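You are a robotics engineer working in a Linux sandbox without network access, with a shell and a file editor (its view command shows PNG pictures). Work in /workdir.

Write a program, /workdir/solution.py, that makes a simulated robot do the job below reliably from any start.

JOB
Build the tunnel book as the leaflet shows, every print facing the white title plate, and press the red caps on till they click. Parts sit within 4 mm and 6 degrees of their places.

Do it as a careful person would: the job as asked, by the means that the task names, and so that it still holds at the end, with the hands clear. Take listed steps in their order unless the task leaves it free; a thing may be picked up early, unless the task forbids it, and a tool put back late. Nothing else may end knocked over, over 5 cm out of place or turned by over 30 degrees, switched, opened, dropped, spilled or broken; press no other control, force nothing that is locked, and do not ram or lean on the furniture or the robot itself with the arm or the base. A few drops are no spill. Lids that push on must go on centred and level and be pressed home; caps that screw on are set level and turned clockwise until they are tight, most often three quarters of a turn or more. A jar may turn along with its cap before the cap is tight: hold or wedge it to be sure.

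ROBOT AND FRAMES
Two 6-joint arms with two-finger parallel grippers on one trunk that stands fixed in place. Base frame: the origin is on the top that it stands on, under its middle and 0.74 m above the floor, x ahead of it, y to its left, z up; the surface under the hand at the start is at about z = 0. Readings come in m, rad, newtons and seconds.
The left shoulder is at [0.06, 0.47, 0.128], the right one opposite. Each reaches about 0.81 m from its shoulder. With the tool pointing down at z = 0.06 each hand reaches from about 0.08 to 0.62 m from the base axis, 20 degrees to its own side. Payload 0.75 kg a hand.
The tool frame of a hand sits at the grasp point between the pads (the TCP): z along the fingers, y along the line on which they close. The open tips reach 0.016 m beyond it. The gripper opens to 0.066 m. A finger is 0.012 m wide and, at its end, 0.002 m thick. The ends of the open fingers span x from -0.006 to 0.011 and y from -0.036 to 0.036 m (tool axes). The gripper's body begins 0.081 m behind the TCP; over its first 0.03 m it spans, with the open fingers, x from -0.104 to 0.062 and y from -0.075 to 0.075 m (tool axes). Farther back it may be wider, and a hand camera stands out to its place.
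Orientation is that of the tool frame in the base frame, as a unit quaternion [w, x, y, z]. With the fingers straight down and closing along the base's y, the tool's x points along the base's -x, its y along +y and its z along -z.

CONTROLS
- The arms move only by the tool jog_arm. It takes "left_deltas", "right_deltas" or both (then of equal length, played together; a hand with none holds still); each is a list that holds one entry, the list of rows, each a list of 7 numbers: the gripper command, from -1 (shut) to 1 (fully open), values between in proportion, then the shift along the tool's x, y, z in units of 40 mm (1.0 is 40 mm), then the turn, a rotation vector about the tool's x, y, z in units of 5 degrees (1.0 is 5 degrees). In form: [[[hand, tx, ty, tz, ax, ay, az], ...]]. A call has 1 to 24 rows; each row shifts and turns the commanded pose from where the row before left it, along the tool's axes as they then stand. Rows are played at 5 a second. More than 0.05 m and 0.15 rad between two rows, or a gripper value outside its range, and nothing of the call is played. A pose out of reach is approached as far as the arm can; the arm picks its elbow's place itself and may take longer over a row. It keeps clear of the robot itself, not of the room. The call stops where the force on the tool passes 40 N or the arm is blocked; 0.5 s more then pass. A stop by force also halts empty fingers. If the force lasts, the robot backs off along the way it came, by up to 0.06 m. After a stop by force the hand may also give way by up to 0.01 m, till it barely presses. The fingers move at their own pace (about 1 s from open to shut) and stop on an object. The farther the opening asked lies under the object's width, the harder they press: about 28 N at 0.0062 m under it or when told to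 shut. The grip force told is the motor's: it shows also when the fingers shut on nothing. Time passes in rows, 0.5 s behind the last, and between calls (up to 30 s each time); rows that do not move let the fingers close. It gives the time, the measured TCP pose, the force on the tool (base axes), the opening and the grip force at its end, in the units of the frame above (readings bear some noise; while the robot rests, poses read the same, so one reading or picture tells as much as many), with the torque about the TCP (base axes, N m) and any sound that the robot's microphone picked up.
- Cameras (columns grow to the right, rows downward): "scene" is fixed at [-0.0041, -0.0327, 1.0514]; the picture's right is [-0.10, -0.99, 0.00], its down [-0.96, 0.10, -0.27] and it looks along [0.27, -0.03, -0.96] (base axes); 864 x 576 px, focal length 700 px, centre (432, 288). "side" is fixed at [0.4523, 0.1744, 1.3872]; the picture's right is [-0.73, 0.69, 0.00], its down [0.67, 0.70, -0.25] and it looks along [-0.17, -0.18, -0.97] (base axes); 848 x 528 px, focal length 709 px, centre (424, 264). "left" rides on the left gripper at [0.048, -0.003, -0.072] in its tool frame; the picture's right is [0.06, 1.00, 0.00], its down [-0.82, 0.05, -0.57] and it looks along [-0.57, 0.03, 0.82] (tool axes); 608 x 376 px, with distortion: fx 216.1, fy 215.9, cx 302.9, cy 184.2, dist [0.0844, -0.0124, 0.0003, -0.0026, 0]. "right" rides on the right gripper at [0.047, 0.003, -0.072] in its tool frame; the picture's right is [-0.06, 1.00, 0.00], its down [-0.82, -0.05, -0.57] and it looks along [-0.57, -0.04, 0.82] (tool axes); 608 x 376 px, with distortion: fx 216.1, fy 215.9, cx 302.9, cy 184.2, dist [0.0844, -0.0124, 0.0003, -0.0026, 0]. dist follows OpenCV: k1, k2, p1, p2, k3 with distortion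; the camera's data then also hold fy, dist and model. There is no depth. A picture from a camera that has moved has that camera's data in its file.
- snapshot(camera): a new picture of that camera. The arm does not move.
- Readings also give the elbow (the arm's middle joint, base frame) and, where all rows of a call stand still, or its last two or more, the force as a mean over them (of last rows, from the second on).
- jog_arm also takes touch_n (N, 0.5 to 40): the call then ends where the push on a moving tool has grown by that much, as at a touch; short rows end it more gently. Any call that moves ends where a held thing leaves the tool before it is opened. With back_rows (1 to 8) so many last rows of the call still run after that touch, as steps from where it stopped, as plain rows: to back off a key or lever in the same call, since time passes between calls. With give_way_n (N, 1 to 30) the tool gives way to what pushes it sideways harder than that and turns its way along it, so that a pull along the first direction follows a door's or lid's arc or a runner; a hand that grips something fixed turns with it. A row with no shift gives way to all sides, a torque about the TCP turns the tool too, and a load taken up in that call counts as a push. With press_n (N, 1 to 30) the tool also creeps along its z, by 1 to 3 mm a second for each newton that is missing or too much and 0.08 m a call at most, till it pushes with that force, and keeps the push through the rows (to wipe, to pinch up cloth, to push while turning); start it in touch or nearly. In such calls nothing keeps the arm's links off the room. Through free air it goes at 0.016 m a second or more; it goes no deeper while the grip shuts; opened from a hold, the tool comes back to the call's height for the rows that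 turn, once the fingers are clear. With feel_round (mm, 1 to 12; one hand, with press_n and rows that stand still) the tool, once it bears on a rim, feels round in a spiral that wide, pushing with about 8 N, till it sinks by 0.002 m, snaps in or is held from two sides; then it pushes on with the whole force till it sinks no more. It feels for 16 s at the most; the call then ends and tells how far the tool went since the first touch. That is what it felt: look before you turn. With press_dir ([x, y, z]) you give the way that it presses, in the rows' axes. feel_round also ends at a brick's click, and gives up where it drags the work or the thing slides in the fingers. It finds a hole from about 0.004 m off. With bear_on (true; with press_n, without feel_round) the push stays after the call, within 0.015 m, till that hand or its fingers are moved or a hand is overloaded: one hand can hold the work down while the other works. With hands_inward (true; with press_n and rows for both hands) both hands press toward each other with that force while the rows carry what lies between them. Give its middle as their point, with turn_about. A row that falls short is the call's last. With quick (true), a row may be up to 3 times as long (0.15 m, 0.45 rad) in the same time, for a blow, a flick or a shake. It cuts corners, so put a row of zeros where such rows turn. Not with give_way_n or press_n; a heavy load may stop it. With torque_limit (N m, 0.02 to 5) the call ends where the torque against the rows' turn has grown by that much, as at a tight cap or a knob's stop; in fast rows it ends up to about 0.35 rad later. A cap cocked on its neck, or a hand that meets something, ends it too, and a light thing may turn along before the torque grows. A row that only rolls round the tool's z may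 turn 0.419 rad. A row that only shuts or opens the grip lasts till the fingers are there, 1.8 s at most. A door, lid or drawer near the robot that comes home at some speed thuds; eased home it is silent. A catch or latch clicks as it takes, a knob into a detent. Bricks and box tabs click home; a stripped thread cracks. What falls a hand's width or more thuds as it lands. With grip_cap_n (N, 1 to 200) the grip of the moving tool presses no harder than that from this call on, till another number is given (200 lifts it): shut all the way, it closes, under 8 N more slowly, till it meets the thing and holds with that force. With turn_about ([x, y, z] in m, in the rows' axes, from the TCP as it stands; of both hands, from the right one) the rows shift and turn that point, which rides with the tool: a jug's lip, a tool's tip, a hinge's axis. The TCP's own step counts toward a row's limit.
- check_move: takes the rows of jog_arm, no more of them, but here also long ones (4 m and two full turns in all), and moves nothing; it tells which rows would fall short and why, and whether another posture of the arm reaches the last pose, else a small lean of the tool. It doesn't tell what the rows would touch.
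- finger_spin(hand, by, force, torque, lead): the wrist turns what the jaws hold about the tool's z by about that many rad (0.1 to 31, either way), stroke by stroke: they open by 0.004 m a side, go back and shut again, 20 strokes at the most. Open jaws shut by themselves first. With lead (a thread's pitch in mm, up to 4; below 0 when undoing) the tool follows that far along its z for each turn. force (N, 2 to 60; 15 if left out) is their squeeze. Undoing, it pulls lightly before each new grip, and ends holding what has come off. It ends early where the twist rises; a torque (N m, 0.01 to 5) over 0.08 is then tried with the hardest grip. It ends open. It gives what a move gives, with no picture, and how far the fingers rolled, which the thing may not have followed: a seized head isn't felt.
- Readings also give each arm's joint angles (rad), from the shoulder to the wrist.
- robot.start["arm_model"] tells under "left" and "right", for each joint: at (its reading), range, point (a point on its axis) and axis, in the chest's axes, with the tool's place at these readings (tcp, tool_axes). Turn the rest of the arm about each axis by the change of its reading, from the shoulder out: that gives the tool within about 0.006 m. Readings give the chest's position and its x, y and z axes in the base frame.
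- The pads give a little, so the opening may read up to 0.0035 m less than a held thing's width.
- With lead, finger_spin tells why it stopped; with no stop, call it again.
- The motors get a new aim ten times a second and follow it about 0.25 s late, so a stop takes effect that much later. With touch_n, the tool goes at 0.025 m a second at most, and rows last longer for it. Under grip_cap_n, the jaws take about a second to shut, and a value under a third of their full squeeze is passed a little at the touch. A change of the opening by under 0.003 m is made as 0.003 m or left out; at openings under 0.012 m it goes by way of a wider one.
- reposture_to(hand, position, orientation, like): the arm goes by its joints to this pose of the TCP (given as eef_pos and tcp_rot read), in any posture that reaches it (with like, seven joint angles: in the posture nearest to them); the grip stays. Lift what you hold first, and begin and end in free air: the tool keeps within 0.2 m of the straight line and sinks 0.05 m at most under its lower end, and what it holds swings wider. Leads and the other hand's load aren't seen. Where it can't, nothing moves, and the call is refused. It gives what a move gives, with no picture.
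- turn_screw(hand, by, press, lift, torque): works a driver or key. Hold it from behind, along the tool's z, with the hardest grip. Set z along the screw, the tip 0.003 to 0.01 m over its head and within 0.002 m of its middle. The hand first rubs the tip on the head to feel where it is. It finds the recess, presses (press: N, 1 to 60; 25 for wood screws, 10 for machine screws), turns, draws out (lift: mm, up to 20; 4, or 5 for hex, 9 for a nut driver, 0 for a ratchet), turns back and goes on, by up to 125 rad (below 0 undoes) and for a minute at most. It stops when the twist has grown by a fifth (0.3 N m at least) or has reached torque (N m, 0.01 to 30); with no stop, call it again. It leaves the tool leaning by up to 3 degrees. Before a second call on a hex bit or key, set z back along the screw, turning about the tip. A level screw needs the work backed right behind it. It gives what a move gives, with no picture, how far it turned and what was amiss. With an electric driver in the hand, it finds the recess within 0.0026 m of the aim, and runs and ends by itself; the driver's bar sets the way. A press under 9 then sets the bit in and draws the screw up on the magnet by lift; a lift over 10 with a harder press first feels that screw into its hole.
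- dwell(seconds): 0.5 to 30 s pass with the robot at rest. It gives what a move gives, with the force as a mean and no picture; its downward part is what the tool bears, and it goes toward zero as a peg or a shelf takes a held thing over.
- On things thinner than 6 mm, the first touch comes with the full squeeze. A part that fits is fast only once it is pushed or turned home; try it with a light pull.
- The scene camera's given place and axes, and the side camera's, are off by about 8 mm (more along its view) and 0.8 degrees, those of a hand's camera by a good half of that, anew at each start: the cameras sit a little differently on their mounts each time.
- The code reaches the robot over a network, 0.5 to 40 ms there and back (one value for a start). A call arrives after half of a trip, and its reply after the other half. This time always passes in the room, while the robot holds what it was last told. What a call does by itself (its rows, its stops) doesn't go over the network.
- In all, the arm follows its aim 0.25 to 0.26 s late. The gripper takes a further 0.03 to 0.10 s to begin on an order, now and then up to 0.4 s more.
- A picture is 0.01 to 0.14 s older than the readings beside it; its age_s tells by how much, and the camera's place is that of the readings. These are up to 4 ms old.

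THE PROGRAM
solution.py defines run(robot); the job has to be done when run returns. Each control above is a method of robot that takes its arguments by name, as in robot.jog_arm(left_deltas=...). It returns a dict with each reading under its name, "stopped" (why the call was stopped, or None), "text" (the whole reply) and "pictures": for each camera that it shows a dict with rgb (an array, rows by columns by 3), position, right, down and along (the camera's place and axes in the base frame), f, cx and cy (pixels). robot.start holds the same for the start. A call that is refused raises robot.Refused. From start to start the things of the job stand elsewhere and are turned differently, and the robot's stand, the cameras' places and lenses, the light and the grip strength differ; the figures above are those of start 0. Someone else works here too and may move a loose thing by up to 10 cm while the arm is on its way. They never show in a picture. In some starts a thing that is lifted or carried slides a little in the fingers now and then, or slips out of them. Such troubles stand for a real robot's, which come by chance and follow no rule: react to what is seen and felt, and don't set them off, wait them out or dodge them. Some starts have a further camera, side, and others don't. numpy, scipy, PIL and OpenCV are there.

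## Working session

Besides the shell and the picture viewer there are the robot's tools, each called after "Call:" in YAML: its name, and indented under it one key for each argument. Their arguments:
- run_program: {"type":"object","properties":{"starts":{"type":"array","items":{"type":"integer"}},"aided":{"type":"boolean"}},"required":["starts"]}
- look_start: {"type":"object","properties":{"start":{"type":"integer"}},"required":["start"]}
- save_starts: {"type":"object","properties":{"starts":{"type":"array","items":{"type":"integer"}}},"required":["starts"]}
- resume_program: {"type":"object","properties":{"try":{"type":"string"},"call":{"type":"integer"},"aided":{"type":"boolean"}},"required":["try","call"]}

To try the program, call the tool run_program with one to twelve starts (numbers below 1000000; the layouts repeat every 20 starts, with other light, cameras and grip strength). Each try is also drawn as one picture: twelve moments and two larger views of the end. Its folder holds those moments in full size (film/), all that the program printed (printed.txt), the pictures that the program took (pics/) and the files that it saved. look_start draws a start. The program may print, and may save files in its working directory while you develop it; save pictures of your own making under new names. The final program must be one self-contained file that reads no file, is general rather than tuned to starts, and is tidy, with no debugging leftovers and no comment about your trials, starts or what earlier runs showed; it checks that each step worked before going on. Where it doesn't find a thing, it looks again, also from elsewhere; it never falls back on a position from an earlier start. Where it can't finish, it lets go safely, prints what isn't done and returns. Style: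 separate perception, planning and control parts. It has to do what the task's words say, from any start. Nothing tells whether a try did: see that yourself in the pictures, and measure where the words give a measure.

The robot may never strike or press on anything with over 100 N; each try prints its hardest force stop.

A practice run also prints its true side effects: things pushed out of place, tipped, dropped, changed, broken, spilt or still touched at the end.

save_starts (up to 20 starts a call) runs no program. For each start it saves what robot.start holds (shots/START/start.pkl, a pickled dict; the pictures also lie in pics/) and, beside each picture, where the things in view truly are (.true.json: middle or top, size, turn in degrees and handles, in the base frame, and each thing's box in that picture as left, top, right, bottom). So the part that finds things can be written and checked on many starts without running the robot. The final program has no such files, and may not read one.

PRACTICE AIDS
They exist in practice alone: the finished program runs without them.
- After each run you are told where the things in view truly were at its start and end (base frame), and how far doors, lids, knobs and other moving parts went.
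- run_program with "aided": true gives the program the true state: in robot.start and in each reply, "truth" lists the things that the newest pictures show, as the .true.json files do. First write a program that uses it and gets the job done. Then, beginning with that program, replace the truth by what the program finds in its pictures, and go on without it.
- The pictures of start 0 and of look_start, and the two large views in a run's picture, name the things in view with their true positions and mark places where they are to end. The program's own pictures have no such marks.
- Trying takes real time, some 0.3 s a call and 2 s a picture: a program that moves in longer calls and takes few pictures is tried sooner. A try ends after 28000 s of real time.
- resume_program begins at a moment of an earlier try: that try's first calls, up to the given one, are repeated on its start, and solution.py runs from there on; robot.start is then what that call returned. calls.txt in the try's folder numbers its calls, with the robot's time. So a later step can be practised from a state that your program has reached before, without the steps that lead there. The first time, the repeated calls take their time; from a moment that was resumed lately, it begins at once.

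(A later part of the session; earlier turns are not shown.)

```bash
cd /workdir && cat src/c_parts.py
```

```text
# --------------------------------------------------------------------------------------
# The parts' outlines, each in its own frame
# --------------------------------------------------------------------------------------

PIN = revolved([(PIN_RADIUS, PILLAR_HEIGHT), (PIN_RADIUS, PIN_TOP - 0.003), (PIN_TIP_RADIUS, PIN_TOP)])
CAP = revolved([(CAP_RADIUS, 0)] + [(CAP_RADIUS * np.cos(a), CAP_WALL + (CAP_HEIGHT - CAP_WALL) * np.sin(a))
                                    for a in np.radians([0, 20, 40, 60, 80])])
FLOORS = [box_between(*block) for block in (TABLE, BOARD)]
SOLIDS = {"rail": corners(*BLOCKS["rail"]), "cap": CAP}


def card_outline(eye):
    parts = [silhouette(corners(*BLOCKS["card"]), eye, 70, ANY)]
    if abs(eye[0]) < 0.01:
        ends = [np.array([0, s * CARD_HALF[1], CARD_HEIGHT]) for s in (-1, 1)]
        parts += [line(end - 0.0005 * X, end + 0.0005 * X, 3, Y, ANY) for end in ends]
    return join(parts)


def pillar_outline(eye):
    bearing, distance = np.arctan2(eye[1], eye[0]), np.hypot(eye[0], eye[1])
    parts = [arc(Z * PILLAR_HEIGHT, PILLAR_RADIUS, 24, -1, ANY, bearing, 1.5 * np.pi), silhouette(PIN, eye, 24, WARMTH)]
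    if distance > 1.2 * PILLAR_RADIUS:
        parts.append(cylinder_sides(PILLAR_RADIUS, 0, PILLAR_HEIGHT, eye, 36, ANY))
        parts.append(arc(np.zeros(3), PILLAR_RADIUS, 20, -1, ANY, bearing, 2 * np.arccos(PILLAR_RADIUS / distance)))
    return join(parts)


def pin_outline(eye):
    """A pin that stands out of the rail: warmer than the rail and less blue, as is its hole, with a tip that catches the light."""
    pin = np.maximum(PIN, (-1, -1, PILLAR_HEIGHT + RAIL_HEIGHT - 0.002))
    shade = silhouette(np.r_[pin, revolved([(RAIL_HOLE_RADIUS, PILLAR_HEIGHT + RAIL_HEIGHT)])], eye, 20, BLUE)
    return join([silhouette(pin, eye, 20, WARMTH), shade._replace(sides=-shade.sides),
                 arc(Z * PIN_TOP, PIN_TIP_RADIUS, 16, -1, RED)])


def rail_outline(eye):
    holes = [arc(np.array([s * RAIL_HOLE_X, 0, RAIL_HEIGHT]), RAIL_HOLE_RADIUS, 12, 1, ANY) for s in (-1, 1)]
    ends = [np.array([s * RAIL_HALF[0], 0, RAIL_HEIGHT * (s * eye[0] < RAIL_HALF[0])]) for s in (-1, 1)]
    return join([silhouette(corners(*BLOCKS["rail"]), eye, 70, ANY)] + holes
                + [line(end - 0.013 * Y, end + 0.013 * Y, 6, X, ANY) for end in ends])


def cap_outline(eye):
    parts = [silhouette(CAP, eye, 48, REDNESS)]
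    if unit(eye)[2] < -0.35:
        parts.append(arc(np.zeros(3), CAP_BORE, 16, 1, RED))
    return join(parts)


def base_outline(eye, slots, holes):
    parts = [arc(np.r_[hole, BASE_Z], HOLE_RADIUS, 20, 1, WARMTH) for hole in holes]
    parts += [line((*a, BASE_Z), (*b, BASE_Z), 5, -normal, BLUE) for a, b, normal in rectangle_sides(*PLATE)]
    for x in slots:
        for s in (-1, 1):
            lip = np.array([x + s * SLOT_HALF[0], 0, BASE_Z - SLOT_CHAMFER])
            parts.append(line(lip - 0.052 * Y, lip + 0.052 * Y, 8, s * X, WARMTH))
    return join(parts)


OUTLINES = {"card": card_outline, "pillar": pillar_outline, "rail": rail_outline, "cap": cap_outline}


# --------------------------------------------------------------------------------------
# Finding the parts
# --------------------------------------------------------------------------------------

def merit(fit):
    return fit.agreeing - 0.4 * fit.tried


def convincing(fit, share=0.6):
    return fit.agreeing >= max(15, share * fit.tried)


def board_grey(view, boxes):
    """The colour of the grey board in a view, which tells the light and the camera's cast."""
    axes = np.linspace(BOARD[0][:2], BOARD[1][:2], 60)[1:-1].T
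    points = np.stack(np.meshgrid(*axes, FLOOR_Z), -1).reshape(-1, 3)
    points = points[view.sees(points, boxes) & (gaps(points, boxes) > 0.004)]
    return np.median(view.colours(points), 0) if len(points) > 30 else np.full(3, view.smooth.mean())


def read_prints(view, boxes):
    """For each print, the rack's slot that holds it, and how far the worst colour is from its print."""
    patch = np.array([(-CARD_HALF[0], s * y, z) for s in (-1, 1)
                      for y in np.linspace(0.030, 0.048, 4) for z in np.linspace(0.085, 0.096, 4)])
    seen = np.array([np.median(view.colours(patch + (x, RACK_Y, FLOOR_Z)), 0) for x in RACK_X])
    ratios = np.log(np.maximum(seen, 1))[None] - np.log(board_grey(view, boxes) * list(PRINTS.values()))[:, None]
    ratios -= np.log(np.maximum(seen, 1)).mean() - np.log(board_grey(view, boxes) * list(PRINTS.values())).mean()
    distances = np.linalg.norm(ratios - 0.7 * ratios.mean(-1, keepdims=True), axis=-1)
    prints, slots = linear_sum_assignment(distances ** 2)
    return slots, distances[prints, slots].max()


def coloured(view, kind, boxes):
    """Which pixels of a view have the colour of a kind of part."""
    grey = board_grey(view, boxes)
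    red, green, blue = np.moveaxis(view.smooth * grey.mean() / grey, -1, 0)
    tint, warmth = np.array([red + blue - 2 * green, red - green]) / (red + green + blue + 30)
    low, high = {"pillar": (-1, 0.01), "rail": (0.01, 0.22), "cap": (0.22, 2)}[kind]
    return ((tint > low) & (tint < high) & (warmth > 0.025)).astype(np.uint8)


class Traces:
    """Where some views show the colour of a kind of part, with nothing known to account for it."""

    LOW, HIGH = (-0.3, -0.55, 0.005), (0.26, 0.42, 0.15)

    def __init__(self, kind, known, views=()):
        self.kind, self.known, self.maps = kind, list(known), []
        self.block = box_between(*BLOCKS[kind])
        counts = np.ceil(self.block.half / 0.009).astype(int) + 1
        self.points = np.stack(np.meshgrid(*map(np.linspace, -self.block.half, self.block.half, counts)), -1).reshape(-1, 3)
        self.points *= {"pillar": (0.55, 0.55, 0.85), "rail": (0.97, 0.85, 0.8), "cap": 0.55}[kind]
        for view, boxes in views:
            self.add(view, boxes)

    def add(self, view, boxes):
        """Take in a view: each pixel speaks for or against the part, as far as the first thing that it shows."""
        mask = coloured(view, self.kind, boxes)
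        size = int(5 * np.median(self.block.half) * view.focal[0] / view.pose.p[2])
        expanse = cv2.morphologyEx(mask, cv2.MORPH_OPEN, np.ones((size, size), np.uint8))
        rays = view.rays(np.moveaxis(np.indices(mask.shape)[::-1, 1::3, 1::3], 0, -1))
        hits = np.stack([np.min([entry(view.pose.p, rays, box) for box in group], 0) for group in (boxes, FLOORS)], -1)
        hits = np.minimum(hits * (rays @ view.pose.R[:, 2:]), 5).astype(np.float32)
        thing, floor = cv2.split(cv2.resize(hits, mask.shape[::-1], interpolation=cv2.INTER_NEAREST))
        away = cv2.distanceTransform(1 - mask, cv2.DIST_L2, 3)
        evidence = np.where(mask, (1 - expanse) * np.where(thing < floor, 0.5, 1), -np.minimum(away / 6, 1)).astype(np.float32)
        past_fingers = cv2.erode(view.range, np.ones((1, 25), np.uint8))
        self.maps.append((view, evidence, np.minimum(past_fingers, np.minimum(thing, floor) + 0.003)))
        self.strike_out(*self.known)

    def knows(self, pose):
        return any(np.linalg.norm(pose(self.block.pose.p) - other(self.block.pose.p)) < 0.008 for other in self.known)

    def account_for(self, pose):
        self.known.append(pose)
        self.strike_out(pose)

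    def strike_out(self, *poses):
        """Ignore what parts at these poses would explain."""
        for view, evidence, _ in self.maps:
            cover = np.ones_like(evidence)
            for solid in (pose(corners(*np.add(BLOCKS[self.kind], [[-0.003], [0.003]]))) for pose in poses):
                if view.depths(solid).min() > 0.01:
                    cv2.fillConvexPoly(cover, cv2.convexHull(view.project(solid).astype(np.int32)), 0)
            np.minimum(evidence, cover, out=evidence)

    def scores(self, middles, rotations, gravity=5):
        """In how many views the part shows at each of many poses, less those that deny it; low poses count more."""
        points = np.einsum("nij,pj->npi", rotations, self.points) + middles[:, None]
        heights = points[..., 2] - level_under(points)
        total = -gravity * (points[..., 2].max(1) + 10 * np.maximum(0, 0.002 - heights).mean(1))
        for view, evidence, far in self.maps:
            pixels, depths = view.project(points), view.depths(points)
            shown = (depths > 0.02) & (depths < view.sample(far, pixels, cv2.INTER_NEAREST))
            total += (view.sample(evidence, pixels) * shown).mean(1)
        return total

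    def refine(self, pose):
        """The best pose near a given one, with its score."""
        middle, rotation, chance = pose(self.block.pose.p), pose.R, np.random.default_rng(0)
        for scale in 0.85 ** np.arange(16):
            steps = np.r_[np.zeros((1, 6)), chance.normal(size=(300, 6)) * scale]
            middles, rotations = middle + 0.012 * steps[:, :3], Rotation.from_rotvec(0.2 * steps[:, 3:]).as_matrix() @ rotation
            scores = self.scores(middles, rotations)
            middle, rotation = middles[scores.argmax()], rotations[scores.argmax()]
        return scores.max(), Pose(middle, rotation) @ self.block.pose.inverse()

    def find(self):
        """The rough pose that explains most, however the part lies; or None."""
        chance, middles = np.random.default_rng(0), [np.zeros((0, 3))]
        for view, evidence, far in self.maps:
            pixels = np.argwhere((evidence > 0.5) & (far > 0.11))[:, ::-1]
            if len(pixels):
                heights = self.LOW[2] + (self.HIGH[2] - self.LOW[2]) * chance.random(8000) ** 2
                pixels = chance.choice(pixels, len(heights))
                points = view.on_level(pixels, heights)
                middles.append(points[view.depths(points) < far[pixels[:, 1], pixels[:, 0]]])
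        middles = np.concatenate(middles)
        middles = middles[((middles >= self.LOW) & (middles <= self.HIGH)).all(1)]
        if not len(middles):
            return None
        angles = chance.uniform(-1, 1, (len(middles), 2)) ** (1, 3) * (np.pi, np.pi / 2)
        angles[::2, 1] += np.pi / 2 * (self.kind == "pillar")
        rotations = Rotation.from_euler("ZY", angles).as_matrix()
        starts = [Pose(middles[k], rotations[k]) @ self.block.pose.inverse() for k in np.argsort(-self.scores(middles, rotations))[:5]]
        _, pose = max(map(self.refine, starts), key=lambda found: found[0])
        return pose if self.scores(pose([self.block.pose.p]), pose.R[None], 0) > 0.35 else None


def levels_near(place, reach):
    """The heights of table, board and fixtures within reach of a place."""
    return np.unique(level_under(place + reach * corners((-1, -1, 0), (1, 1, 0))))


def rail_rests(middle, along):
    """The ways a rail may rest at a place: flat, or tipped over an edge of the board."""
    axes = turn(Z * np.arctan2(along[1], along[0]))
    rests = [Pose((*middle[:2], z), axes) for z in levels_near(middle, 0.015)]
    for (a, _, normal) in rectangle_sides(*BOARD):
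        hinge, level = Pose((*a, FLOOR_Z)), Pose((*middle[:2], FLOOR_Z), axes)
        beyond = (level(SOLIDS["rail"]) - hinge.p) @ normal
        if beyond.mean() > -0.008 and beyond.min() < 0.005:
            for scale in (0.8, 1.0, 1.25):
                tip = np.arcsin(min(0.7, scale * FLOOR_Z / beyond.max()))
                rests.append(Pose(hinge.p, turn(np.cross(Z, normal) * tip)) @ hinge.inverse() @ level)
    return rests


def round_part(kind, middle, axis):
    """The pose of a pillar or cap with its middle at a place and its top along an axis; its y axis is level."""
    across = unit(np.cross(Z, axis)) if abs(axis[2]) < 0.999 else Y
    return Pose(middle - axis * BLOCKS[kind][1][2] / 2, nearest_rotation(np.c_[np.cross(across, axis), across, axis]))


def resting(kind, place, axis):
    """The pose of a pillar or cap that stands or lies on a place."""
    radius, _, height = BLOCKS[kind][1]
    return round_part(kind, place + Z * (radius if abs(axis[2]) < 0.9 else height / 2), axis)


def see_rail(view, rough, boxes):
    """The pose of a loose rail in a close view: resting in a plain way if that fits nearly as well as any other."""
    def best(starts, prior):
        steps = sweep((0.008, 0.008, 0, 0, 0, 0.08), [0.002] * 3 + [0.02] * 3)
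        return max((fit_thing([view], rail_outline, start, boxes, trust(*prior, pose.R), (5, 3, 2, 1.5))
                    for pose in starts for start in search_thing([view], rail_outline, pose, pose, steps, 2, 2.5)), key=merit)

    middle, along = rough(Z * RAIL_HEIGHT / 2), rough.R[:, 0]
    across = unit(np.cross(Z, along))
    rolled = [Pose(middle, np.c_[along, across, np.cross(along, across)] @ turn(X * roll)) @ Pose(-Z * RAIL_HEIGHT / 2)
              for roll in np.radians(np.arange(-90, 91, 30))]
    plain = best(rail_rests(middle, along), ((0.005, 0.005, 0.002), (0.06, 0.02, 0.1)))
    return plain if convincing(plain, 0.85) else max(plain, best(rolled, (0.01, 0.2)), key=lambda fit: merit(fit) + 5 * (fit is plain))


def see_round_part(view, kind, rough, boxes):
    """The pose of a loose pillar or cap in a close view: standing or lying if that fits, else leaning."""
    centre, outline_from = np.mean(BLOCKS[kind], 0), OUTLINES[kind]
    middle = rough(centre)
    sight = (middle - view.pose.p) / (middle - view.pose.p)[2]

    def best(starts, prior):
        steps = level_sweep(0.004, 0.001) if kind == "cap" else sweep((0.014, 0.014, 0, 0, 0, 0.06), [0.002] * 3 + [0.03] * 3)
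        starts = [search_thing([view], outline_from, pose, Pose(pose(centre)), steps, 1, 2.5)[0] for pose in starts]
        return max((fit_thing([view], outline_from, start, boxes, trust(*prior), (4, 3, 2, 1.5), start(centre))
                    for start in starts), key=merit)

    if kind == "cap":
        flat = [heading(azimuth) for azimuth in range(0, 360, 30)]
        slanted = [Z] + [unit(axis + rise * Z) for axis in flat for rise in (-1.2, -0.3, 0.3, 1.2)]
    else:
        slanted = [rough.R[:, 2], -rough.R[:, 2]]
        flat = [unit(axis * (1, 1, 0) + 1e-6 * X) for axis in slanted]
    levels = levels_near(middle, 0.008 if kind == "cap" else 0.02)
    rests = [resting(kind, np.r_[middle[:2], z], axis) for z in levels for axis in [Z, -Z] + flat]
    fit = best([rest.shifted(sight * (1, 1, 0) * np.clip((rest(centre) - middle)[2], -0.02, 0.02)) for rest in rests],
               ((0.003, 0.003, 0.0007), (0.01, 0.01, 0.3)))
    if not convincing(fit, 0.66):
        fit = max(fit, best([round_part(kind, middle, axis) for axis in slanted], (0.003, 0.2)), key=merit)
    return fit._replace(pose=round_part(kind, fit.pose(centre), fit.pose.R[:, 2]))


def see_again(view, kind, pose, boxes):
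    """The pose of a loose part that ought to lie within a few millimetres of where it was seen."""
    prior = trust((0.003, 0.003, 0.001), (0.01, 0.01, 0.02))
    starts = [pose] + search_thing([view], OUTLINES[kind], pose, Pose(pose.p), level_sweep(0.004, 0.001), 2)
    return max((fit_thing([view], OUTLINES[kind], start, boxes, prior, (4, 3, 2, 1.5)) for start in starts), key=merit)


def squared(held):
    """A pose in the hand, set midway between the pads and parallel to them."""
    across = held.R[:, np.abs(held.R[1]).argmax()]
    return Pose(held.p * (1, 0, 1), turn(np.cross(across * np.sign(across[1]), Y)) @ held.R)


def see_in_hand(views, tool, kind, held, boxes, ground=None):
    """Where a gripped part is: it may have slid along the pads and turned between them, and a round one may rock.

    One camera tells a small part's distance badly. So a cap keeps the distance that it had,
    unless the part stands on a ground of known height.
    """
    outline_from, pinch, eye, foot = OUTLINES[kind], Pose(tool(Z * 0.008), tool.R), views[0].pose.p, tool(held.p)
    rock, swivel = 0.05 if kind == "pillar" else 0.02, 0.05 if kind == "cap" else 0.1
    prior = trust((0.003, 0.0006, 0.003), (rock, swivel, 0.01), tool.R)
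    gauge, level = (Z, ground) if ground else (unit(foot - eye), foot @ unit(foot - eye))
    if ground or kind == "cap":
        rise = np.r_[gauge, np.cross(foot - pinch.p, gauge)] / 0.00005
        prior += np.outer(rise, rise)

    def fitted(start):
        if ground or kind == "cap":
            start = start.shifted((start.p - eye) * (level - start.p @ gauge) / ((start.p - eye) @ gauge))
        return fit_thing(views, outline_from, start, boxes, prior, (5, 3, 2, 1.5), pinch.p)

    fits = [fitted(tool @ held), fitted(tool @ squared(held))]
    for scale, share in ((1, 0.85), (3, 0.7)):
        if convincing(max(fits, key=merit), share):
            break
        steps = scatter((0.002 * scale, 0.0004, 0.002 * scale, rock, 0.4 * swivel * scale, 0), 4000 * scale)
        starts = search_thing(views, outline_from, tool @ squared(held), pinch, steps, 4, 2)
        fits += [fit for fit in map(fitted, starts) if convincing(fit, 0.5 + 0.06 * scale)]
    return max(fits, key=merit)


def see_base(view, slots, holes, boxes):
    """Where the base, which has some play in its fence, stands in a view."""
    prior = trust((0.0012, 0.0012, 0.0004), (0.002, 0.002, 0.006))
    fit = fit_thing([view], lambda eye: base_outline(eye, slots, holes), Pose(), boxes, prior, (4, 3, 2, 1.5))
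    return fit.pose if convincing(fit) else Pose()


def see_standing(view, part, outline_from, boxes):
    """Where a part stands in a slot or hole, in which it may lean a little."""
    foot = Pose(part.p + 0.009 * Z)
    prior = trust((0.001, 0.001, 0.002), (0.02, 0.02, 0.01))
    steps = sweep((0, 0, 0, 0.05, 0.05, 0), [0.007] * 6)
    return max((fit_thing([view], outline_from, start, boxes, prior, (3, 2, 1.5), foot.p)
                for start in search_thing([view], outline_from, part, foot, steps, 2)), key=merit)


def see_pin(view, pillar, outline_from, boxes):
    """How a pillar stands in its hole, chiefly by its pin."""
    foot, steps = Pose(pillar.p), sweep((0, 0, 0, 0.06, 0.06, 0), [0.006] * 6)
    prior = trust((0.0015, 0.0015, 0.0003), (0.02, 0.02, 0.001))
    return max((fit_thing([view], outline_from, start, boxes, prior, (3, 2, 1.5))
                for start in search_thing([view], outline_from, pillar, foot, steps, 3)), key=merit)


def see_hole(view, hole, boxes):
    """The middle of an empty hole in the base's top, which may lie a little off its place."""
    rim = arc(np.zeros(3), HOLE_RADIUS, 30, 1, WARMTH)
    start, = search_thing([view], lambda eye: rim, Pose(hole), Pose(hole), level_sweep(0.003, 0.001), 1)
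    fit = fit_thing([view], lambda eye: rim, start, boxes, trust((0.002, 0.002, 0.0002), 0.001), (3, 2, 1.5))
    dbg('  hole', fit.agreeing, fit.tried, (fit.pose.p - hole) * 1e3)
    return fit.pose.p if convincing(fit, 0.45) else hole
```

```bash
cd /workdir && cat src/b_vision.py
```

```text
# ======================================================================================
# Perception: pictures, outlines, and the fit of one to the other
# ======================================================================================

WARMTH, BLUE, RED, REDNESS, ANY = range(5)
Outline = namedtuple("Outline", "points tangents sides channels")
Outline.__doc__ = "Points on edges, with the side on which the named colour channel is higher."
Box = namedtuple("Box", "pose half")


def join(outlines):
    return Outline(*(np.concatenate(field) for field in zip(*outlines)))


def placed(outline, pose):
    return Outline(pose(outline.points), outline.tangents @ pose.R.T, outline.sides @ pose.R.T,
                   outline.channels)


def line(a, b, count, side, channel):
    a, b = np.array(a, float), np.array(b, float)
    points = a + np.outer((np.arange(count) + 0.5) / count, b - a)
    return Outline(points, np.tile(unit(b - a), (count, 1)), np.tile(side, (count, 1)).astype(float),
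                   np.full(count, channel))


def arc(centre, radius, count, outward, channel, middle=0.0, span=2 * np.pi):
    angles = middle + span * ((np.arange(count) + 0.5) / count - 0.5)
    spokes = np.c_[np.cos(angles), np.sin(angles), np.zeros(count)]
    return Outline(centre + radius * spokes, np.cross(Z, spokes), outward * spokes, np.full(count, channel))


def rectangle_sides(low, high):
    """The ends and the outward normal of each side of a rectangle."""
    (x0, y0), (x1, y1) = low[:2], high[:2]
    return [((x0, y0), (x0, y1), -X), ((x1, y0), (x1, y1), X),
            ((x0, y0), (x1, y0), -Y), ((x0, y1), (x1, y1), Y)]


def block_outline(block, eye, spacing, channel):
    """The silhouette of a low block against what it stands on."""
    lines = []
    for a, b, normal in rectangle_sides(*block):
        z = block[0][2] if (eye[:2] - a) @ normal[:2] > 0 else block[1][2]
        count = max(4, int(np.linalg.norm(np.subtract(b, a)) / spacing))
        lines.append(line((*a, z), (*b, z), count, -normal, channel))
    return join(lines)


def cylinder_sides(radius, z0, z1, eye, count, channel):
    """The two silhouette lines of a cylinder about the z axis."""
    bearing = np.arctan2(eye[1], eye[0])
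    spread = np.arccos(min(1.0, radius / max(np.hypot(eye[0], eye[1]), 1e-9)))
    spokes = [np.array([np.cos(a), np.sin(a), 0]) for a in (bearing - spread, bearing + spread)]
    return join([line(radius * s + Z * z0, radius * s + Z * z1, count, -s, channel) for s in spokes])


def silhouette(solid, eye, count, channel):
    """The outline of a convex solid, given by points on it."""
    middle = solid.mean(0)
    ahead = unit(middle - eye)
    right = unit(np.cross(ahead, np.eye(3)[np.abs(ahead).argmin()]))
    rays = solid - eye
    flat = rays @ np.c_[right, np.cross(ahead, right)] / (rays @ ahead)[:, None]
    ring = cv2.convexHull(flat.astype(np.float32), returnPoints=False)[:, 0]
    ring = np.r_[ring, ring[0]]
    lengths = np.r_[0, np.cumsum(np.linalg.norm(np.diff(flat[ring], axis=0), axis=1))]
    marks = (np.arange(count) + 0.5) / count * lengths[-1]
    k = np.searchsorted(lengths, marks) - 1
    a, b = solid[ring[k]], solid[ring[k + 1]]
    points = a + (b - a) * ((marks - lengths[k]) / np.diff(lengths)[k])[:, None]
    return Outline(points, unit(b - a), middle - points, np.full(count, channel))


def revolved(profile):
    """Points on a solid of revolution about the z axis, given by radii and heights."""
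    return np.concatenate([arc(Z * height, radius, 40, 1, ANY).points for radius, height in profile])


def corners(low, high):
    return np.stack(np.meshgrid(*zip(low, high), indexing="ij"), -1).reshape(-1, 3)


def box_between(low, high):
    return Box(Pose(np.add(low, high) / 2), np.subtract(high, low) / 2)


def moved(pose, box):
    return Box(pose @ box.pose, box.half)


def entry(eye, rays, box):
    """At which multiple of each ray from the eye a box is entered; infinity for those that miss it."""
    origin, rays = (eye - box.pose.p) @ box.pose.R, rays @ box.pose.R
    rays = np.where(np.abs(rays) < 1e-9, 1e-9, rays)
    t0, t1 = (-box.half - origin) / rays, (box.half - origin) / rays
    enter, leave = np.minimum(t0, t1).max(-1), np.maximum(t0, t1).min(-1)
    return np.where((enter < leave) & (enter > 0), enter, np.inf)


def hidden(eye, points, boxes):
    """Which points lie behind a box. A box doesn't hide what lies on or in itself."""
    result = np.zeros(len(points), bool)
    for box in boxes:
        result |= (entry(eye, points - eye, box) < 1) & (gaps(points, [box]) > 0.002)
    return result


def gaps(points, boxes):
    """About how far each point lies outside the nearest box."""
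    return np.min([(np.abs((points - pose.p) @ pose.R) - half).max(-1) for pose, half in boxes], 0)


class View:
    """A picture with the pose of its camera."""

    def __init__(self, picture, pose):
        self.pose = pose
        self.rgb = np.asarray(picture["rgb"])
        self.focal = np.array([picture["f"], picture.get("fy", picture["f"])])
        self.centre = np.array([picture["cx"], picture["cy"]])
        self.lens = np.array(picture.get("dist", np.zeros(5)), float)
        self.smooth = cv2.GaussianBlur(self.rgb.astype(np.float32), (0, 0), 0.8)
        self.range = np.zeros(self.rgb.shape[:2], np.float32)
        self.range[4:-4, 4:-4] = 10.0

    def project(self, points):
        local = (np.asarray(points, float) - self.pose.p) @ self.pose.R
        depth = np.maximum(local[..., 2], 1e-3)
        x, y = local[..., 0] / depth, local[..., 1] / depth
        k1, k2, p1, p2, k3 = self.lens
        r2 = np.minimum(x * x + y * y, 4.0)
        gain = 1 + r2 * (k1 + r2 * (k2 + r2 * k3))
        bent = np.stack([x * gain + 2 * p1 * x * y + p2 * (r2 + 2 * x * x),
                         y * gain + p1 * (r2 + 2 * y * y) + 2 * p2 * x * y], -1)
        return bent * self.focal + self.centre

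    def rays(self, pixels):
        pixels = np.asarray(pixels, float)
        matrix = np.array([[self.focal[0], 0, self.centre[0]], [0, self.focal[1], self.centre[1]], [0, 0, 1]])
        flat = cv2.undistortPointsIter(pixels.reshape(-1, 1, 2), matrix, self.lens, None, None, (3, 30, 1e-6))
        flat = flat.reshape(pixels.shape)
        return unit(np.concatenate([flat, np.ones(flat.shape[:-1] + (1,))], -1) @ self.pose.R.T)

    def on_level(self, pixels, z):
        rays = self.rays(pixels)
        return self.pose.p + rays * ((z - self.pose.p[2]) / np.minimum(rays[..., 2], -1e-3))[..., None]

    @staticmethod
    def sample(image, pixels, interpolation=cv2.INTER_LINEAR):
        """The image's values at an array of pixels of any shape."""
        count = pixels.size // 2
        grid = np.resize(np.clip(pixels, -100, 2000).astype(np.float32), (count // 256 + 1, 256, 2))
        values = cv2.remap(image, grid, None, interpolation).reshape(-1, *image.shape[2:])
        return values[:count].reshape(pixels.shape[:-1] + image.shape[2:])

    def colours(self, points):
        return self.sample(self.smooth, self.project(points))

    def depths(self, points):
        return (points - self.pose.p) @ self.pose.R[:, 2]

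    def shows(self, points, pixels):
        depths = self.depths(points)
        return (depths > 0.02) & (depths < self.sample(self.range, pixels, cv2.INTER_NEAREST))

    def sees(self, points, boxes=()):
        return self.shows(points, self.project(points)) & ~hidden(self.pose.p, points, boxes)

    def blank_out(self, solids, margin):
        """Leave out what lies behind these convex sets of points."""
        cover = np.full_like(self.range, 10.0)
        for depth, k in sorted(((float(self.depths(solid).min()), k) for k, solid in enumerate(solids)), reverse=True):
            hull = cv2.convexHull(np.clip(self.project(solids[k]), -3000, 3000).astype(np.int32))
            cv2.fillConvexPoly(cover, hull, depth)
            cv2.polylines(cover, [hull], True, depth, 2 * margin)
        self.range = np.minimum(self.range, cover)

    def normals(self, outline):
        """Where an outline's points fall in the picture, and the normals to their high side."""
        pixels = self.project(outline.points)
        along = unit(self.project(outline.points + 1e-4 * outline.tangents) - pixels)
        normals = along[..., ::-1] * (-1, 1)
        side = ((self.project(outline.points + 1e-4 * outline.sides) - pixels) * normals).sum(-1)
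        return pixels, normals * np.where(side < 0, -1, 1)[..., None]

    @staticmethod
    def strength(change, channels):
        """How well a change of colour across an edge suits the edge's channel."""
        red, green, blue = np.moveaxis(change, -1, 0)
        contrast = np.sqrt((red ** 2 + green ** 2 + blue ** 2) / 3 + (red - blue) ** 2 + (red - green) ** 2)
        return np.choose(channels, [red - blue, blue, red, red - green + 0.5 * np.abs(green), contrast])

    def support(self, outline, shifts, rotations, width):
        """How well the picture bears out an outline at each of many poses, from -1 to 1."""
        points, tangents, sides = (np.einsum("nij,pj->npi", rotations, field) for field in outline[:3])
        points = points + shifts[:, None]
        pixels, normals = self.normals(Outline(points, tangents, sides, None))
        change = self.sample(self.smooth, pixels + width * normals) - self.sample(self.smooth, pixels - width * normals)
        strength = self.strength(change, outline.channels)
        return (strength / (np.abs(strength) + 25) * self.shows(points, pixels)).mean(1)

    def edge_profiles(self, outline, reach):
        """The strength of the expected edge across each outline point, at half-pixel steps."""
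        pixels, normals = self.normals(outline)
        offsets = np.arange(-reach - 1, reach + 1.01, 0.5)
        across = pixels[:, None] + offsets[None, :, None] * normals[:, None]
        along = np.c_[-normals[:, 1], normals[:, 0]][:, None]
        colours = np.mean([self.sample(self.smooth, across + s * along, cv2.INTER_CUBIC) for s in (-0.8, 0, 0.8)], 0)
        return pixels, normals, offsets[1:-1], self.strength(colours[:, 2:] - colours[:, :-2], outline.channels[:, None])

    def match(self, outline, reach, boxes=()):
        """The outline points that have an edge within reach: points, edge pixels, normals, number tried."""
        shown = self.sees(outline.points, boxes)
        outline = Outline(*(field[shown] for field in outline))
        if not shown.any():
            return outline.points, np.zeros((0, 2)), np.zeros((0, 2)), 0
        pixels, normals, offsets, strength = self.edge_profiles(outline, reach)
        before, here, after = strength[:, :-2], strength[:, 1:-1], strength[:, 2:]
        peaks = np.where((here >= before) & (here > after), here, 0)
        rows = np.arange(len(peaks))
        best = np.argmax(peaks * np.exp(-0.5 * (offsets[1:-1] / reach) ** 2), 1)
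        a, b, c = before[rows, best], here[rows, best], after[rows, best]
        shift = offsets[1:-1][best] + 0.25 * (a - c) / np.minimum(a - 2 * b + c, -1e-6)
        found = peaks[rows, best] > 3.0
        return outline.points[found], (pixels + shift[:, None] * normals)[found], normals[found], len(rows)

    def misfit(self, points, edges, normals, pivot):
        """How far the edges lie from the points (px), and how a nudge of the points moves them."""
        pixels = self.project(points)
        slope = np.stack([((self.project(points + 1e-5 * axis) - pixels) * normals).sum(1) / 1e-5
                          for axis in np.eye(3)], 1)
        return ((edges - pixels) * normals).sum(1), np.c_[slope, np.cross(points - pivot, slope)]


Fit = namedtuple("Fit", "pose information agreeing tried")
EDGE_NOISE = 0.6


def edge_equations(misses, slopes, reach):
    weights = 1 / (1 + (misses / (0.22 * reach)) ** 2) / EDGE_NOISE ** 2
    return slopes.T @ (slopes * weights[:, None]), slopes.T @ (weights * misses)


def fit_camera(view, outline_from, boxes, prior, reaches):
    """Move a view's camera so that a known outline lies on the picture's edges."""
    start = view.pose
    for reach in reaches:
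        points, edges, normals, tried = view.match(outline_from(view.pose.p), reach, boxes)
        for _ in range(3):
            misses, slopes = view.misfit(points, edges, normals, view.pose.p)
            information, pull = edge_equations(misses, -slopes, reach)
            view.pose = view.pose.nudged(np.linalg.solve(information + prior, pull + prior @ view.pose.step_to(start)))
    return Fit(view.pose, information, int((np.abs(misses) < 0.8).sum()), tried)


def fit_thing(views, outline_from, start, boxes, prior, reaches, pivot=None):
    """Move a thing so that its outline lies on the edges of one or more pictures.

    The prior tells how far the thing may shift and turn about the pivot, a point of the kit frame.
    """
    first = pose = Pose(start.p if pivot is None else pivot)
    thing = first.inverse() @ start
    for reach in reaches:
        matches = [view.match(placed(outline_from((pose @ thing).inverse()(view.pose.p)), pose @ thing), reach, boxes)
                   for view in views]
        own = [pose.inverse()(match[0]) for match in matches]
        for _ in range(3):
            terms = [view.misfit(pose(points), match[1], match[2], pose.p)
                     for view, points, match in zip(views, own, matches)]
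            misses, slopes = (np.concatenate(field) for field in zip(*terms))
            information, pull = edge_equations(misses, slopes, reach)
            pose = pose.nudged(np.linalg.solve(information + prior, pull + prior @ pose.step_to(first)))
    return Fit(pose @ thing, information, int((np.abs(misses) < 0.8).sum()), sum(match[3] for match in matches))


def search_thing(views, outline_from, start, frame, steps, count=3, width=1.5):
    """The best of many poses of a thing, each a step of shifts along and turns about a frame's axes."""
    turns = Rotation.from_rotvec(steps[:, 3:] @ frame.R.T).as_matrix()
    shifts, rotations = frame.p + steps[:, :3] @ frame.R.T + turns @ (start.p - frame.p), turns @ start.R
    scores = np.zeros(len(steps))
    for view in views:
        outline = outline_from(start.inverse()(view.pose.p))
        for part in np.array_split(np.arange(len(steps)), len(steps) // 2000 + 1):
            scores[part] += view.support(outline, shifts[part], rotations[part], width)
    return [Pose(shifts[k], rotations[k]) for k in np.argsort(-scores)[:count]]


def sweep(reaches, paces):
    """A grid of steps that go so far either way in each of the six coordinates."""
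    axes = [np.arange(-count, count + 1) * pace for pace, count in zip(paces, np.round(np.divide(reaches, paces)))]
    return np.stack(np.meshgrid(*axes, indexing="ij"), -1).reshape(-1, 6)


def level_sweep(reach, pace):
    return sweep((reach, reach, 0, 0, 0, 0), [pace] * 6)


def scatter(spreads, count):
    """Random steps with these spreads in the six coordinates."""
    return np.random.default_rng(0).normal(size=(count, 6)) * spreads


def trust(shifts, turns, axes=np.eye(3)):
    """The information matrix of a pose known to within these shifts and turns along the given axes."""
    frame = np.kron(np.eye(2), axes)
    return frame @ np.diag(1 / np.r_[np.broadcast_to(shifts, 3), np.broadcast_to(turns, 3)] ** 2) @ frame.T


# --------------------------------------------------------------------------------------
# The kit's fixtures, and the calibration of an arm against them
# --------------------------------------------------------------------------------------

def fixture_outline(eye, slots=(), holes=HOLES):
    """The edges of base, holder, rack and board as seen from a place, with the empty slots and holes."""
    parts = [block_outline(HOLDER, eye, 0.015, WARMTH), block_outline(RACK, eye, 0.015, WARMTH)]
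    parts += [arc(np.r_[hole, BASE_Z], HOLE_RADIUS, 14, 1, WARMTH) for hole in holes]
    parts += [line((*a, BASE_Z), (*b, BASE_Z), 5, -normal, BLUE) for a, b, normal in rectangle_sides(*PLATE)]
    parts += [line((*a, FLOOR_Z), (*b, FLOOR_Z), 30, normal, ANY) for a, b, normal in rectangle_sides(*BOARD)]
    for rim, top in zip(rectangle_sides(*FENCE), rectangle_sides(*BASE)):
        slopes = [((a - eye[:2]) @ normal[:2]) / (eye[2] - z) for (a, _, normal), z in ((rim, FENCE[1][2]), (top, BASE_Z))]
        (a, b, normal), z = (rim, FLOOR_Z) if slopes[0] < 0 else (rim, FENCE[1][2]) if slopes[0] > slopes[1] else (top, BASE_Z)
        parts.append(line((*a, z), (*b, z), 14, -normal, WARMTH))
    for x in slots:
        for s in (-1, 1):
            lip = np.array([x + s * SLOT_HALF[0], 0, BASE_Z - SLOT_CHAMFER])
            parts.append(line(lip - 0.052 * Y, lip + 0.052 * Y, 8, s * X, WARMTH))
    return join(parts)


def search_kit(view):
    """Where the kit stands in the frame of a view that looks down on it, to a few millimetres."""
    cell, size = 0.003, 360
    axis = (np.arange(size) - size // 2) * cell
    middle = view.on_level(view.centre, 0.033)
    grid = np.stack(np.broadcast_arrays(middle[0] + axis[:, None], middle[1] + axis[None], 0.033), -1)
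    pixels = view.project(grid)
    colours = view.sample(view.smooth, pixels)
    shown = cv2.erode(view.shows(grid, pixels).astype(np.uint8), np.ones((5, 5), np.uint8))
    warmth = cv2.GaussianBlur((colours[..., 0] - colours[..., 2]) / (colours.sum(-1) + 60), (0, 0), 1.3)
    slope = np.stack(np.gradient(warmth), -1) * shown[..., None]
    slope = (slope / (np.linalg.norm(slope, axis=-1, keepdims=True) + 0.012)).astype(np.float32)
    outline = join([block_outline(block, Z, 0.004, WARMTH) for block in (FENCE, HOLDER, RACK)]
                   + [arc(np.r_[hole, 0], HOLE_RADIUS, 14, 1, WARMTH) for hole in HOLES])
    half, best = 120, (-1.0, None)
    for yaw in np.radians(np.arange(-24, 24.1, 2)):
        for scale in (0.95, 1.0, 1.05):
            turned = placed(outline, Pose(R=turn(Z * yaw)))
            cells = np.round(turned.points[:, :2] * scale / cell).astype(int) + half
            stencil = np.zeros((2 * half + 1, 2 * half + 1, 2), np.float32)
            stencil[cells[:, 0], cells[:, 1]] = turned.sides[:, :2]
            score = cv2.matchTemplate(slope, stencil, cv2.TM_CCORR)
            i, j = np.unravel_index(score.argmax(), score.shape)
            if score[i, j] > best[0]:
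                best = score[i, j], Pose(grid[i + half, j + half] * (1, 1, 0), turn(Z * yaw))
    return best[1]


class Calibration:
    """Where an arm's tool and camera truly are in the kit frame, given its motors' readings.

    The unknowns are the kit's place and turn, the joints' offsets, the sag of shoulder and
    elbow, and the error of the camera's mount.
    """

    KIT, OFFSETS, SAG, MOUNT = slice(0, 6), slice(6, 12), slice(12, 14), slice(14, 20)
    SPREAD = np.r_[0.04, 0.04, 0.002, 0.002, 0.002, 0.05, 0.001, [0.03] * 5, 0.004, 0.004, [0.006] * 3, [0.008] * 3]
    UNMODELLED = np.diag(np.r_[[0.0003] * 3, [0.0015] * 3] ** 2)

    def __init__(self, chain, mount):
        self.chain, self.mount = chain, mount
        self.restart(Pose())

    def restart(self, kit):
        self.expected = np.zeros(20)
        self.expected[self.KIT] = Pose().step_to(kit)
        self.expected[self.SAG] = -0.002, 0.010
        self.values = self.expected.copy()
        self.covariance = np.diag(self.SPREAD ** 2)
        self.sightings = []

    def bend(self, q, values):
        """How far the links stand from the motors' angles."""
        bend = values[self.OFFSETS].copy()
        bend[1:3] += values[self.SAG] * (np.sin(q[1] + 0.2), np.sin(q[1] + q[2]))
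        return bend

    def kit(self):
        return Pose().nudged(self.values[self.KIT])

    def tool(self, q, values=None):
        values = self.values if values is None else values
        return Pose().nudged(values[self.KIT]).inverse() @ self.chain.pose(q + self.bend(q, values))

    def camera(self, q, values=None):
        values = self.values if values is None else values
        return self.tool(q, values) @ self.mount.nudged(values[self.MOUNT])

    def solve(self, tool, seed=None):
        """The motor angles that truly bring the tool to a pose, or None."""
        target = self.kit() @ tool
        seed = self.chain.usual_posture(target) if seed is None else seed
        links = self.chain.solve(target, seed + self.bend(seed, self.values))
        if links is None:
            return None
        q = links - self.bend(links - self.bend(links, self.values), self.values)
        return q if self.chain.allows(q) else None

    def slopes(self, q):
        camera = self.camera(q)
        return np.stack([camera.step_to(self.camera(q, self.values + 1e-4 * e)) / 1e-4 for e in np.eye(20)], 1)

    def camera_doubt(self, q):
        """The covariance of the camera's predicted pose."""
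        slopes = self.slopes(q)
        return slopes @ self.covariance @ slopes.T + self.UNMODELLED

    def add(self, q, fit):
        """Take in a camera pose that was measured against the kit."""
        doubt = np.linalg.inv(fit.information + trust(0.05, 0.2)) + self.UNMODELLED
        self.sightings.append((q, fit.pose, np.linalg.inv(doubt), self.slopes(q)))
        if len(self.sightings) < 8:
            self.sightings = [(q, pose, weight, self.slopes(q)) for q, pose, weight, _ in self.sightings]
        for _ in range(2):
            information = np.diag(1 / self.SPREAD ** 2)
            pull = information @ (self.expected - self.values)
            for q, pose, weight, slopes in self.sightings:
                miss = self.camera(q).step_to(pose)
                weight = weight / (1 + miss @ weight @ miss / 25) if len(self.sightings) > 4 else weight
                information += slopes.T @ weight @ slopes
                pull += slopes.T @ weight @ miss
            self.covariance = np.linalg.inv(information)
            self.values = self.values + self.covariance @ pull
```

```bash
cd /workdir && cat dev/t_cardstat.py | head -60; cat dev/ed.py; cat dev/f.sh; cat dev/build.sh; ls dev; ls runs | tail -30
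```

```text
import glob,re,sys,numpy as np
np.set_printoptions(precision=1,suppress=True,linewidth=200)
R=[]
def arr(l,k=0): return np.array(re.findall(r'\[([-\d. e]+)\]',l[l.index(']')+1:])[k].split(),float)
for d in sorted(sum([glob.glob(f'/workdir/runs/{p}*') for p in sys.argv[1:]],[])):
    r=None
    for l in open(d+'/dbg.txt'):
        if 'STEP' in l:
            s=int(l.split()[3]); r=dict(run=d[-11:],slot=s-7,att=int(l.split()[-1]),taps=[],hand=[],near=int(d.split('start')[1])%20 in (4,10,14,16),bad='') if 7<=s<=12 else None
            if r: R.append(r)
        elif r:
            if ' tap ' in l: r['taps'].append(arr(l))
            if 'in hand' in l: r['hand'].append(arr(l))
            for k in ('peck','deeper','dragged','level','seen','  down'):
                if f' {k} ' in l: r[k.strip()]=arr(l)
            if 'TROUBLE' in l: r['bad']=l.split('TROUBLE')[1].strip()[7:]
if __name__=='__main__':
  for near in (0,1):
    for s in range(6):
        G=[r for r in R if r['near']==near and r['slot']==s and r['att']==0 and r['taps']]
        ms=lambda v:f'{np.mean(v):5.1f}±{np.std(v):.1f}' if len(v) else '-'
        ok=[r for r in G if len(r['hand'])>1]
        print('near' if near else 'far ',s,len(G),'bad',sum(bool(r['bad']) for r in G),'z0',ms([r['taps'][0][2] for r in G if len(r['taps'])>1]),'n',ms([len(r['taps']) for r in G]),'peck x',ms([r['peck'][0] for r in ok]),'y',ms([r['peck'][1] for r in ok]),'z',ms([r['peck'][2] for r in ok]),'drag y',ms([r['dragged'][1] for r in ok]),'lev y',ms([r['level'][1] for r in ok]),'pivot',ms([r['hand'][1][1] for r in ok]))
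  for r in R:
    if r['bad'] and r['att']==0: print(r['run'],r['slot'],r['bad'][:13],' '.join(f"{t[0]-55+22*r['slot']:.1f}:{t[2]:.1f}" for t in r['taps']),'deeper',r.get('deeper',np.zeros(3))[:3], r.get('seen',''))
def edit(f,*pairs):
    f='/workdir/src/'+f+'.py'; s=open(f).read()
    for a,b in pairs:
        if isinstance(a,tuple):
            i=s.index(a[0]); j=s.index(a[1],i) if a[1] else len(s); s=s[:i]+b+s[j:]
        else:
            assert s.count(a)==1,(f,a,s.count(a)); s=s.replace(a,b)
    open(f,'w').write(s)
#!/bin/bash
# f.sh run from to [exclude-regex]
awk -v a=$2 -v b=$3 '{n=substr($1,2)+0} n>=a && n<=b' /workdir/runs/$1/dbg.txt | grep -v -E "CHECKPOINT| base |${4:-zzz}" | sed -E 's/  */ /g; s/^\[([0-9]+) [0-9]+s\]/\1/' | awk '/ (tap|down) \[[^ ]* ?[^ ]+ [^ ]+ [^ ]+ ?\]/{sub(/^[0-9]+ (tap|down) /,""); printf "%s ",$0; t=1; next} {if(t)print ""; t=0; print}' | cut -c1-220
#!/bin/bash
# usage: [RESUME=runs/x/ck_y.pkl] build.sh files...
cd /workdir; cat "$@" dev/z_dev.py > solution.py
if [ -n "$RESUME" ]; then echo "RESUME = '/workdir/$RESUME'" >> solution.py; else echo "RESUME = None" >> solution.py; fi
python3 -c "import ast;ast.parse(open('solution.py').read())"
D.pkl
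G.pkl
b.sh
ba.py
build.sh
c9.sh
cam.py
capset.py
ck.py
ed.py
f.sh
j.sh
kin.py
last.sh
lib.py
lib0.py
mont.py
sum.sh
t1.py
t_arm.py
t_arm2.py
t_b.py
t_ba.py
t_cap.py
t_cap2.py
t_cap3.py
t_card.py
t_cardstat.py
t_edge.py
t_find.py
t_fing.py
t_fr.py
t_fr2.py
t_fr3.py
t_fr4.py
t_fr5.py
t_hand.py
t_kp.py
t_lag.py
t_low.py
t_mask.py
t_overlap.py
t_pil.py
t_pilstat.py
t_pin.py
t_plan.py
t_push.py
t_push2.py
t_q.py
t_rail.py
t_ramp.py
t_s.py
t_search.py
t_slide.py
t_slide2.py
t_slide3.py
t_wall.py
t_way.py
t_x.py
x1.py
x2.py
x3.py
x4.py
x5.py
x6.py
x7.py
x8.py
x9.py
xc.py
xw.py
z_dev.py
038_start8
039_start20
039_start21
039_start24
039_start26
039_start28
039_start30
039_start32
039_start34
039_start35
039_start36
039_start38
039_start39
040_start42
040_start43
040_start44
040_start45
040_start47
040_start49
040_start50
040_start51
040_start53
040_start54
040_start56
040_start57
041_start43
041_start44
041_start53
041_start54
041_start56
```

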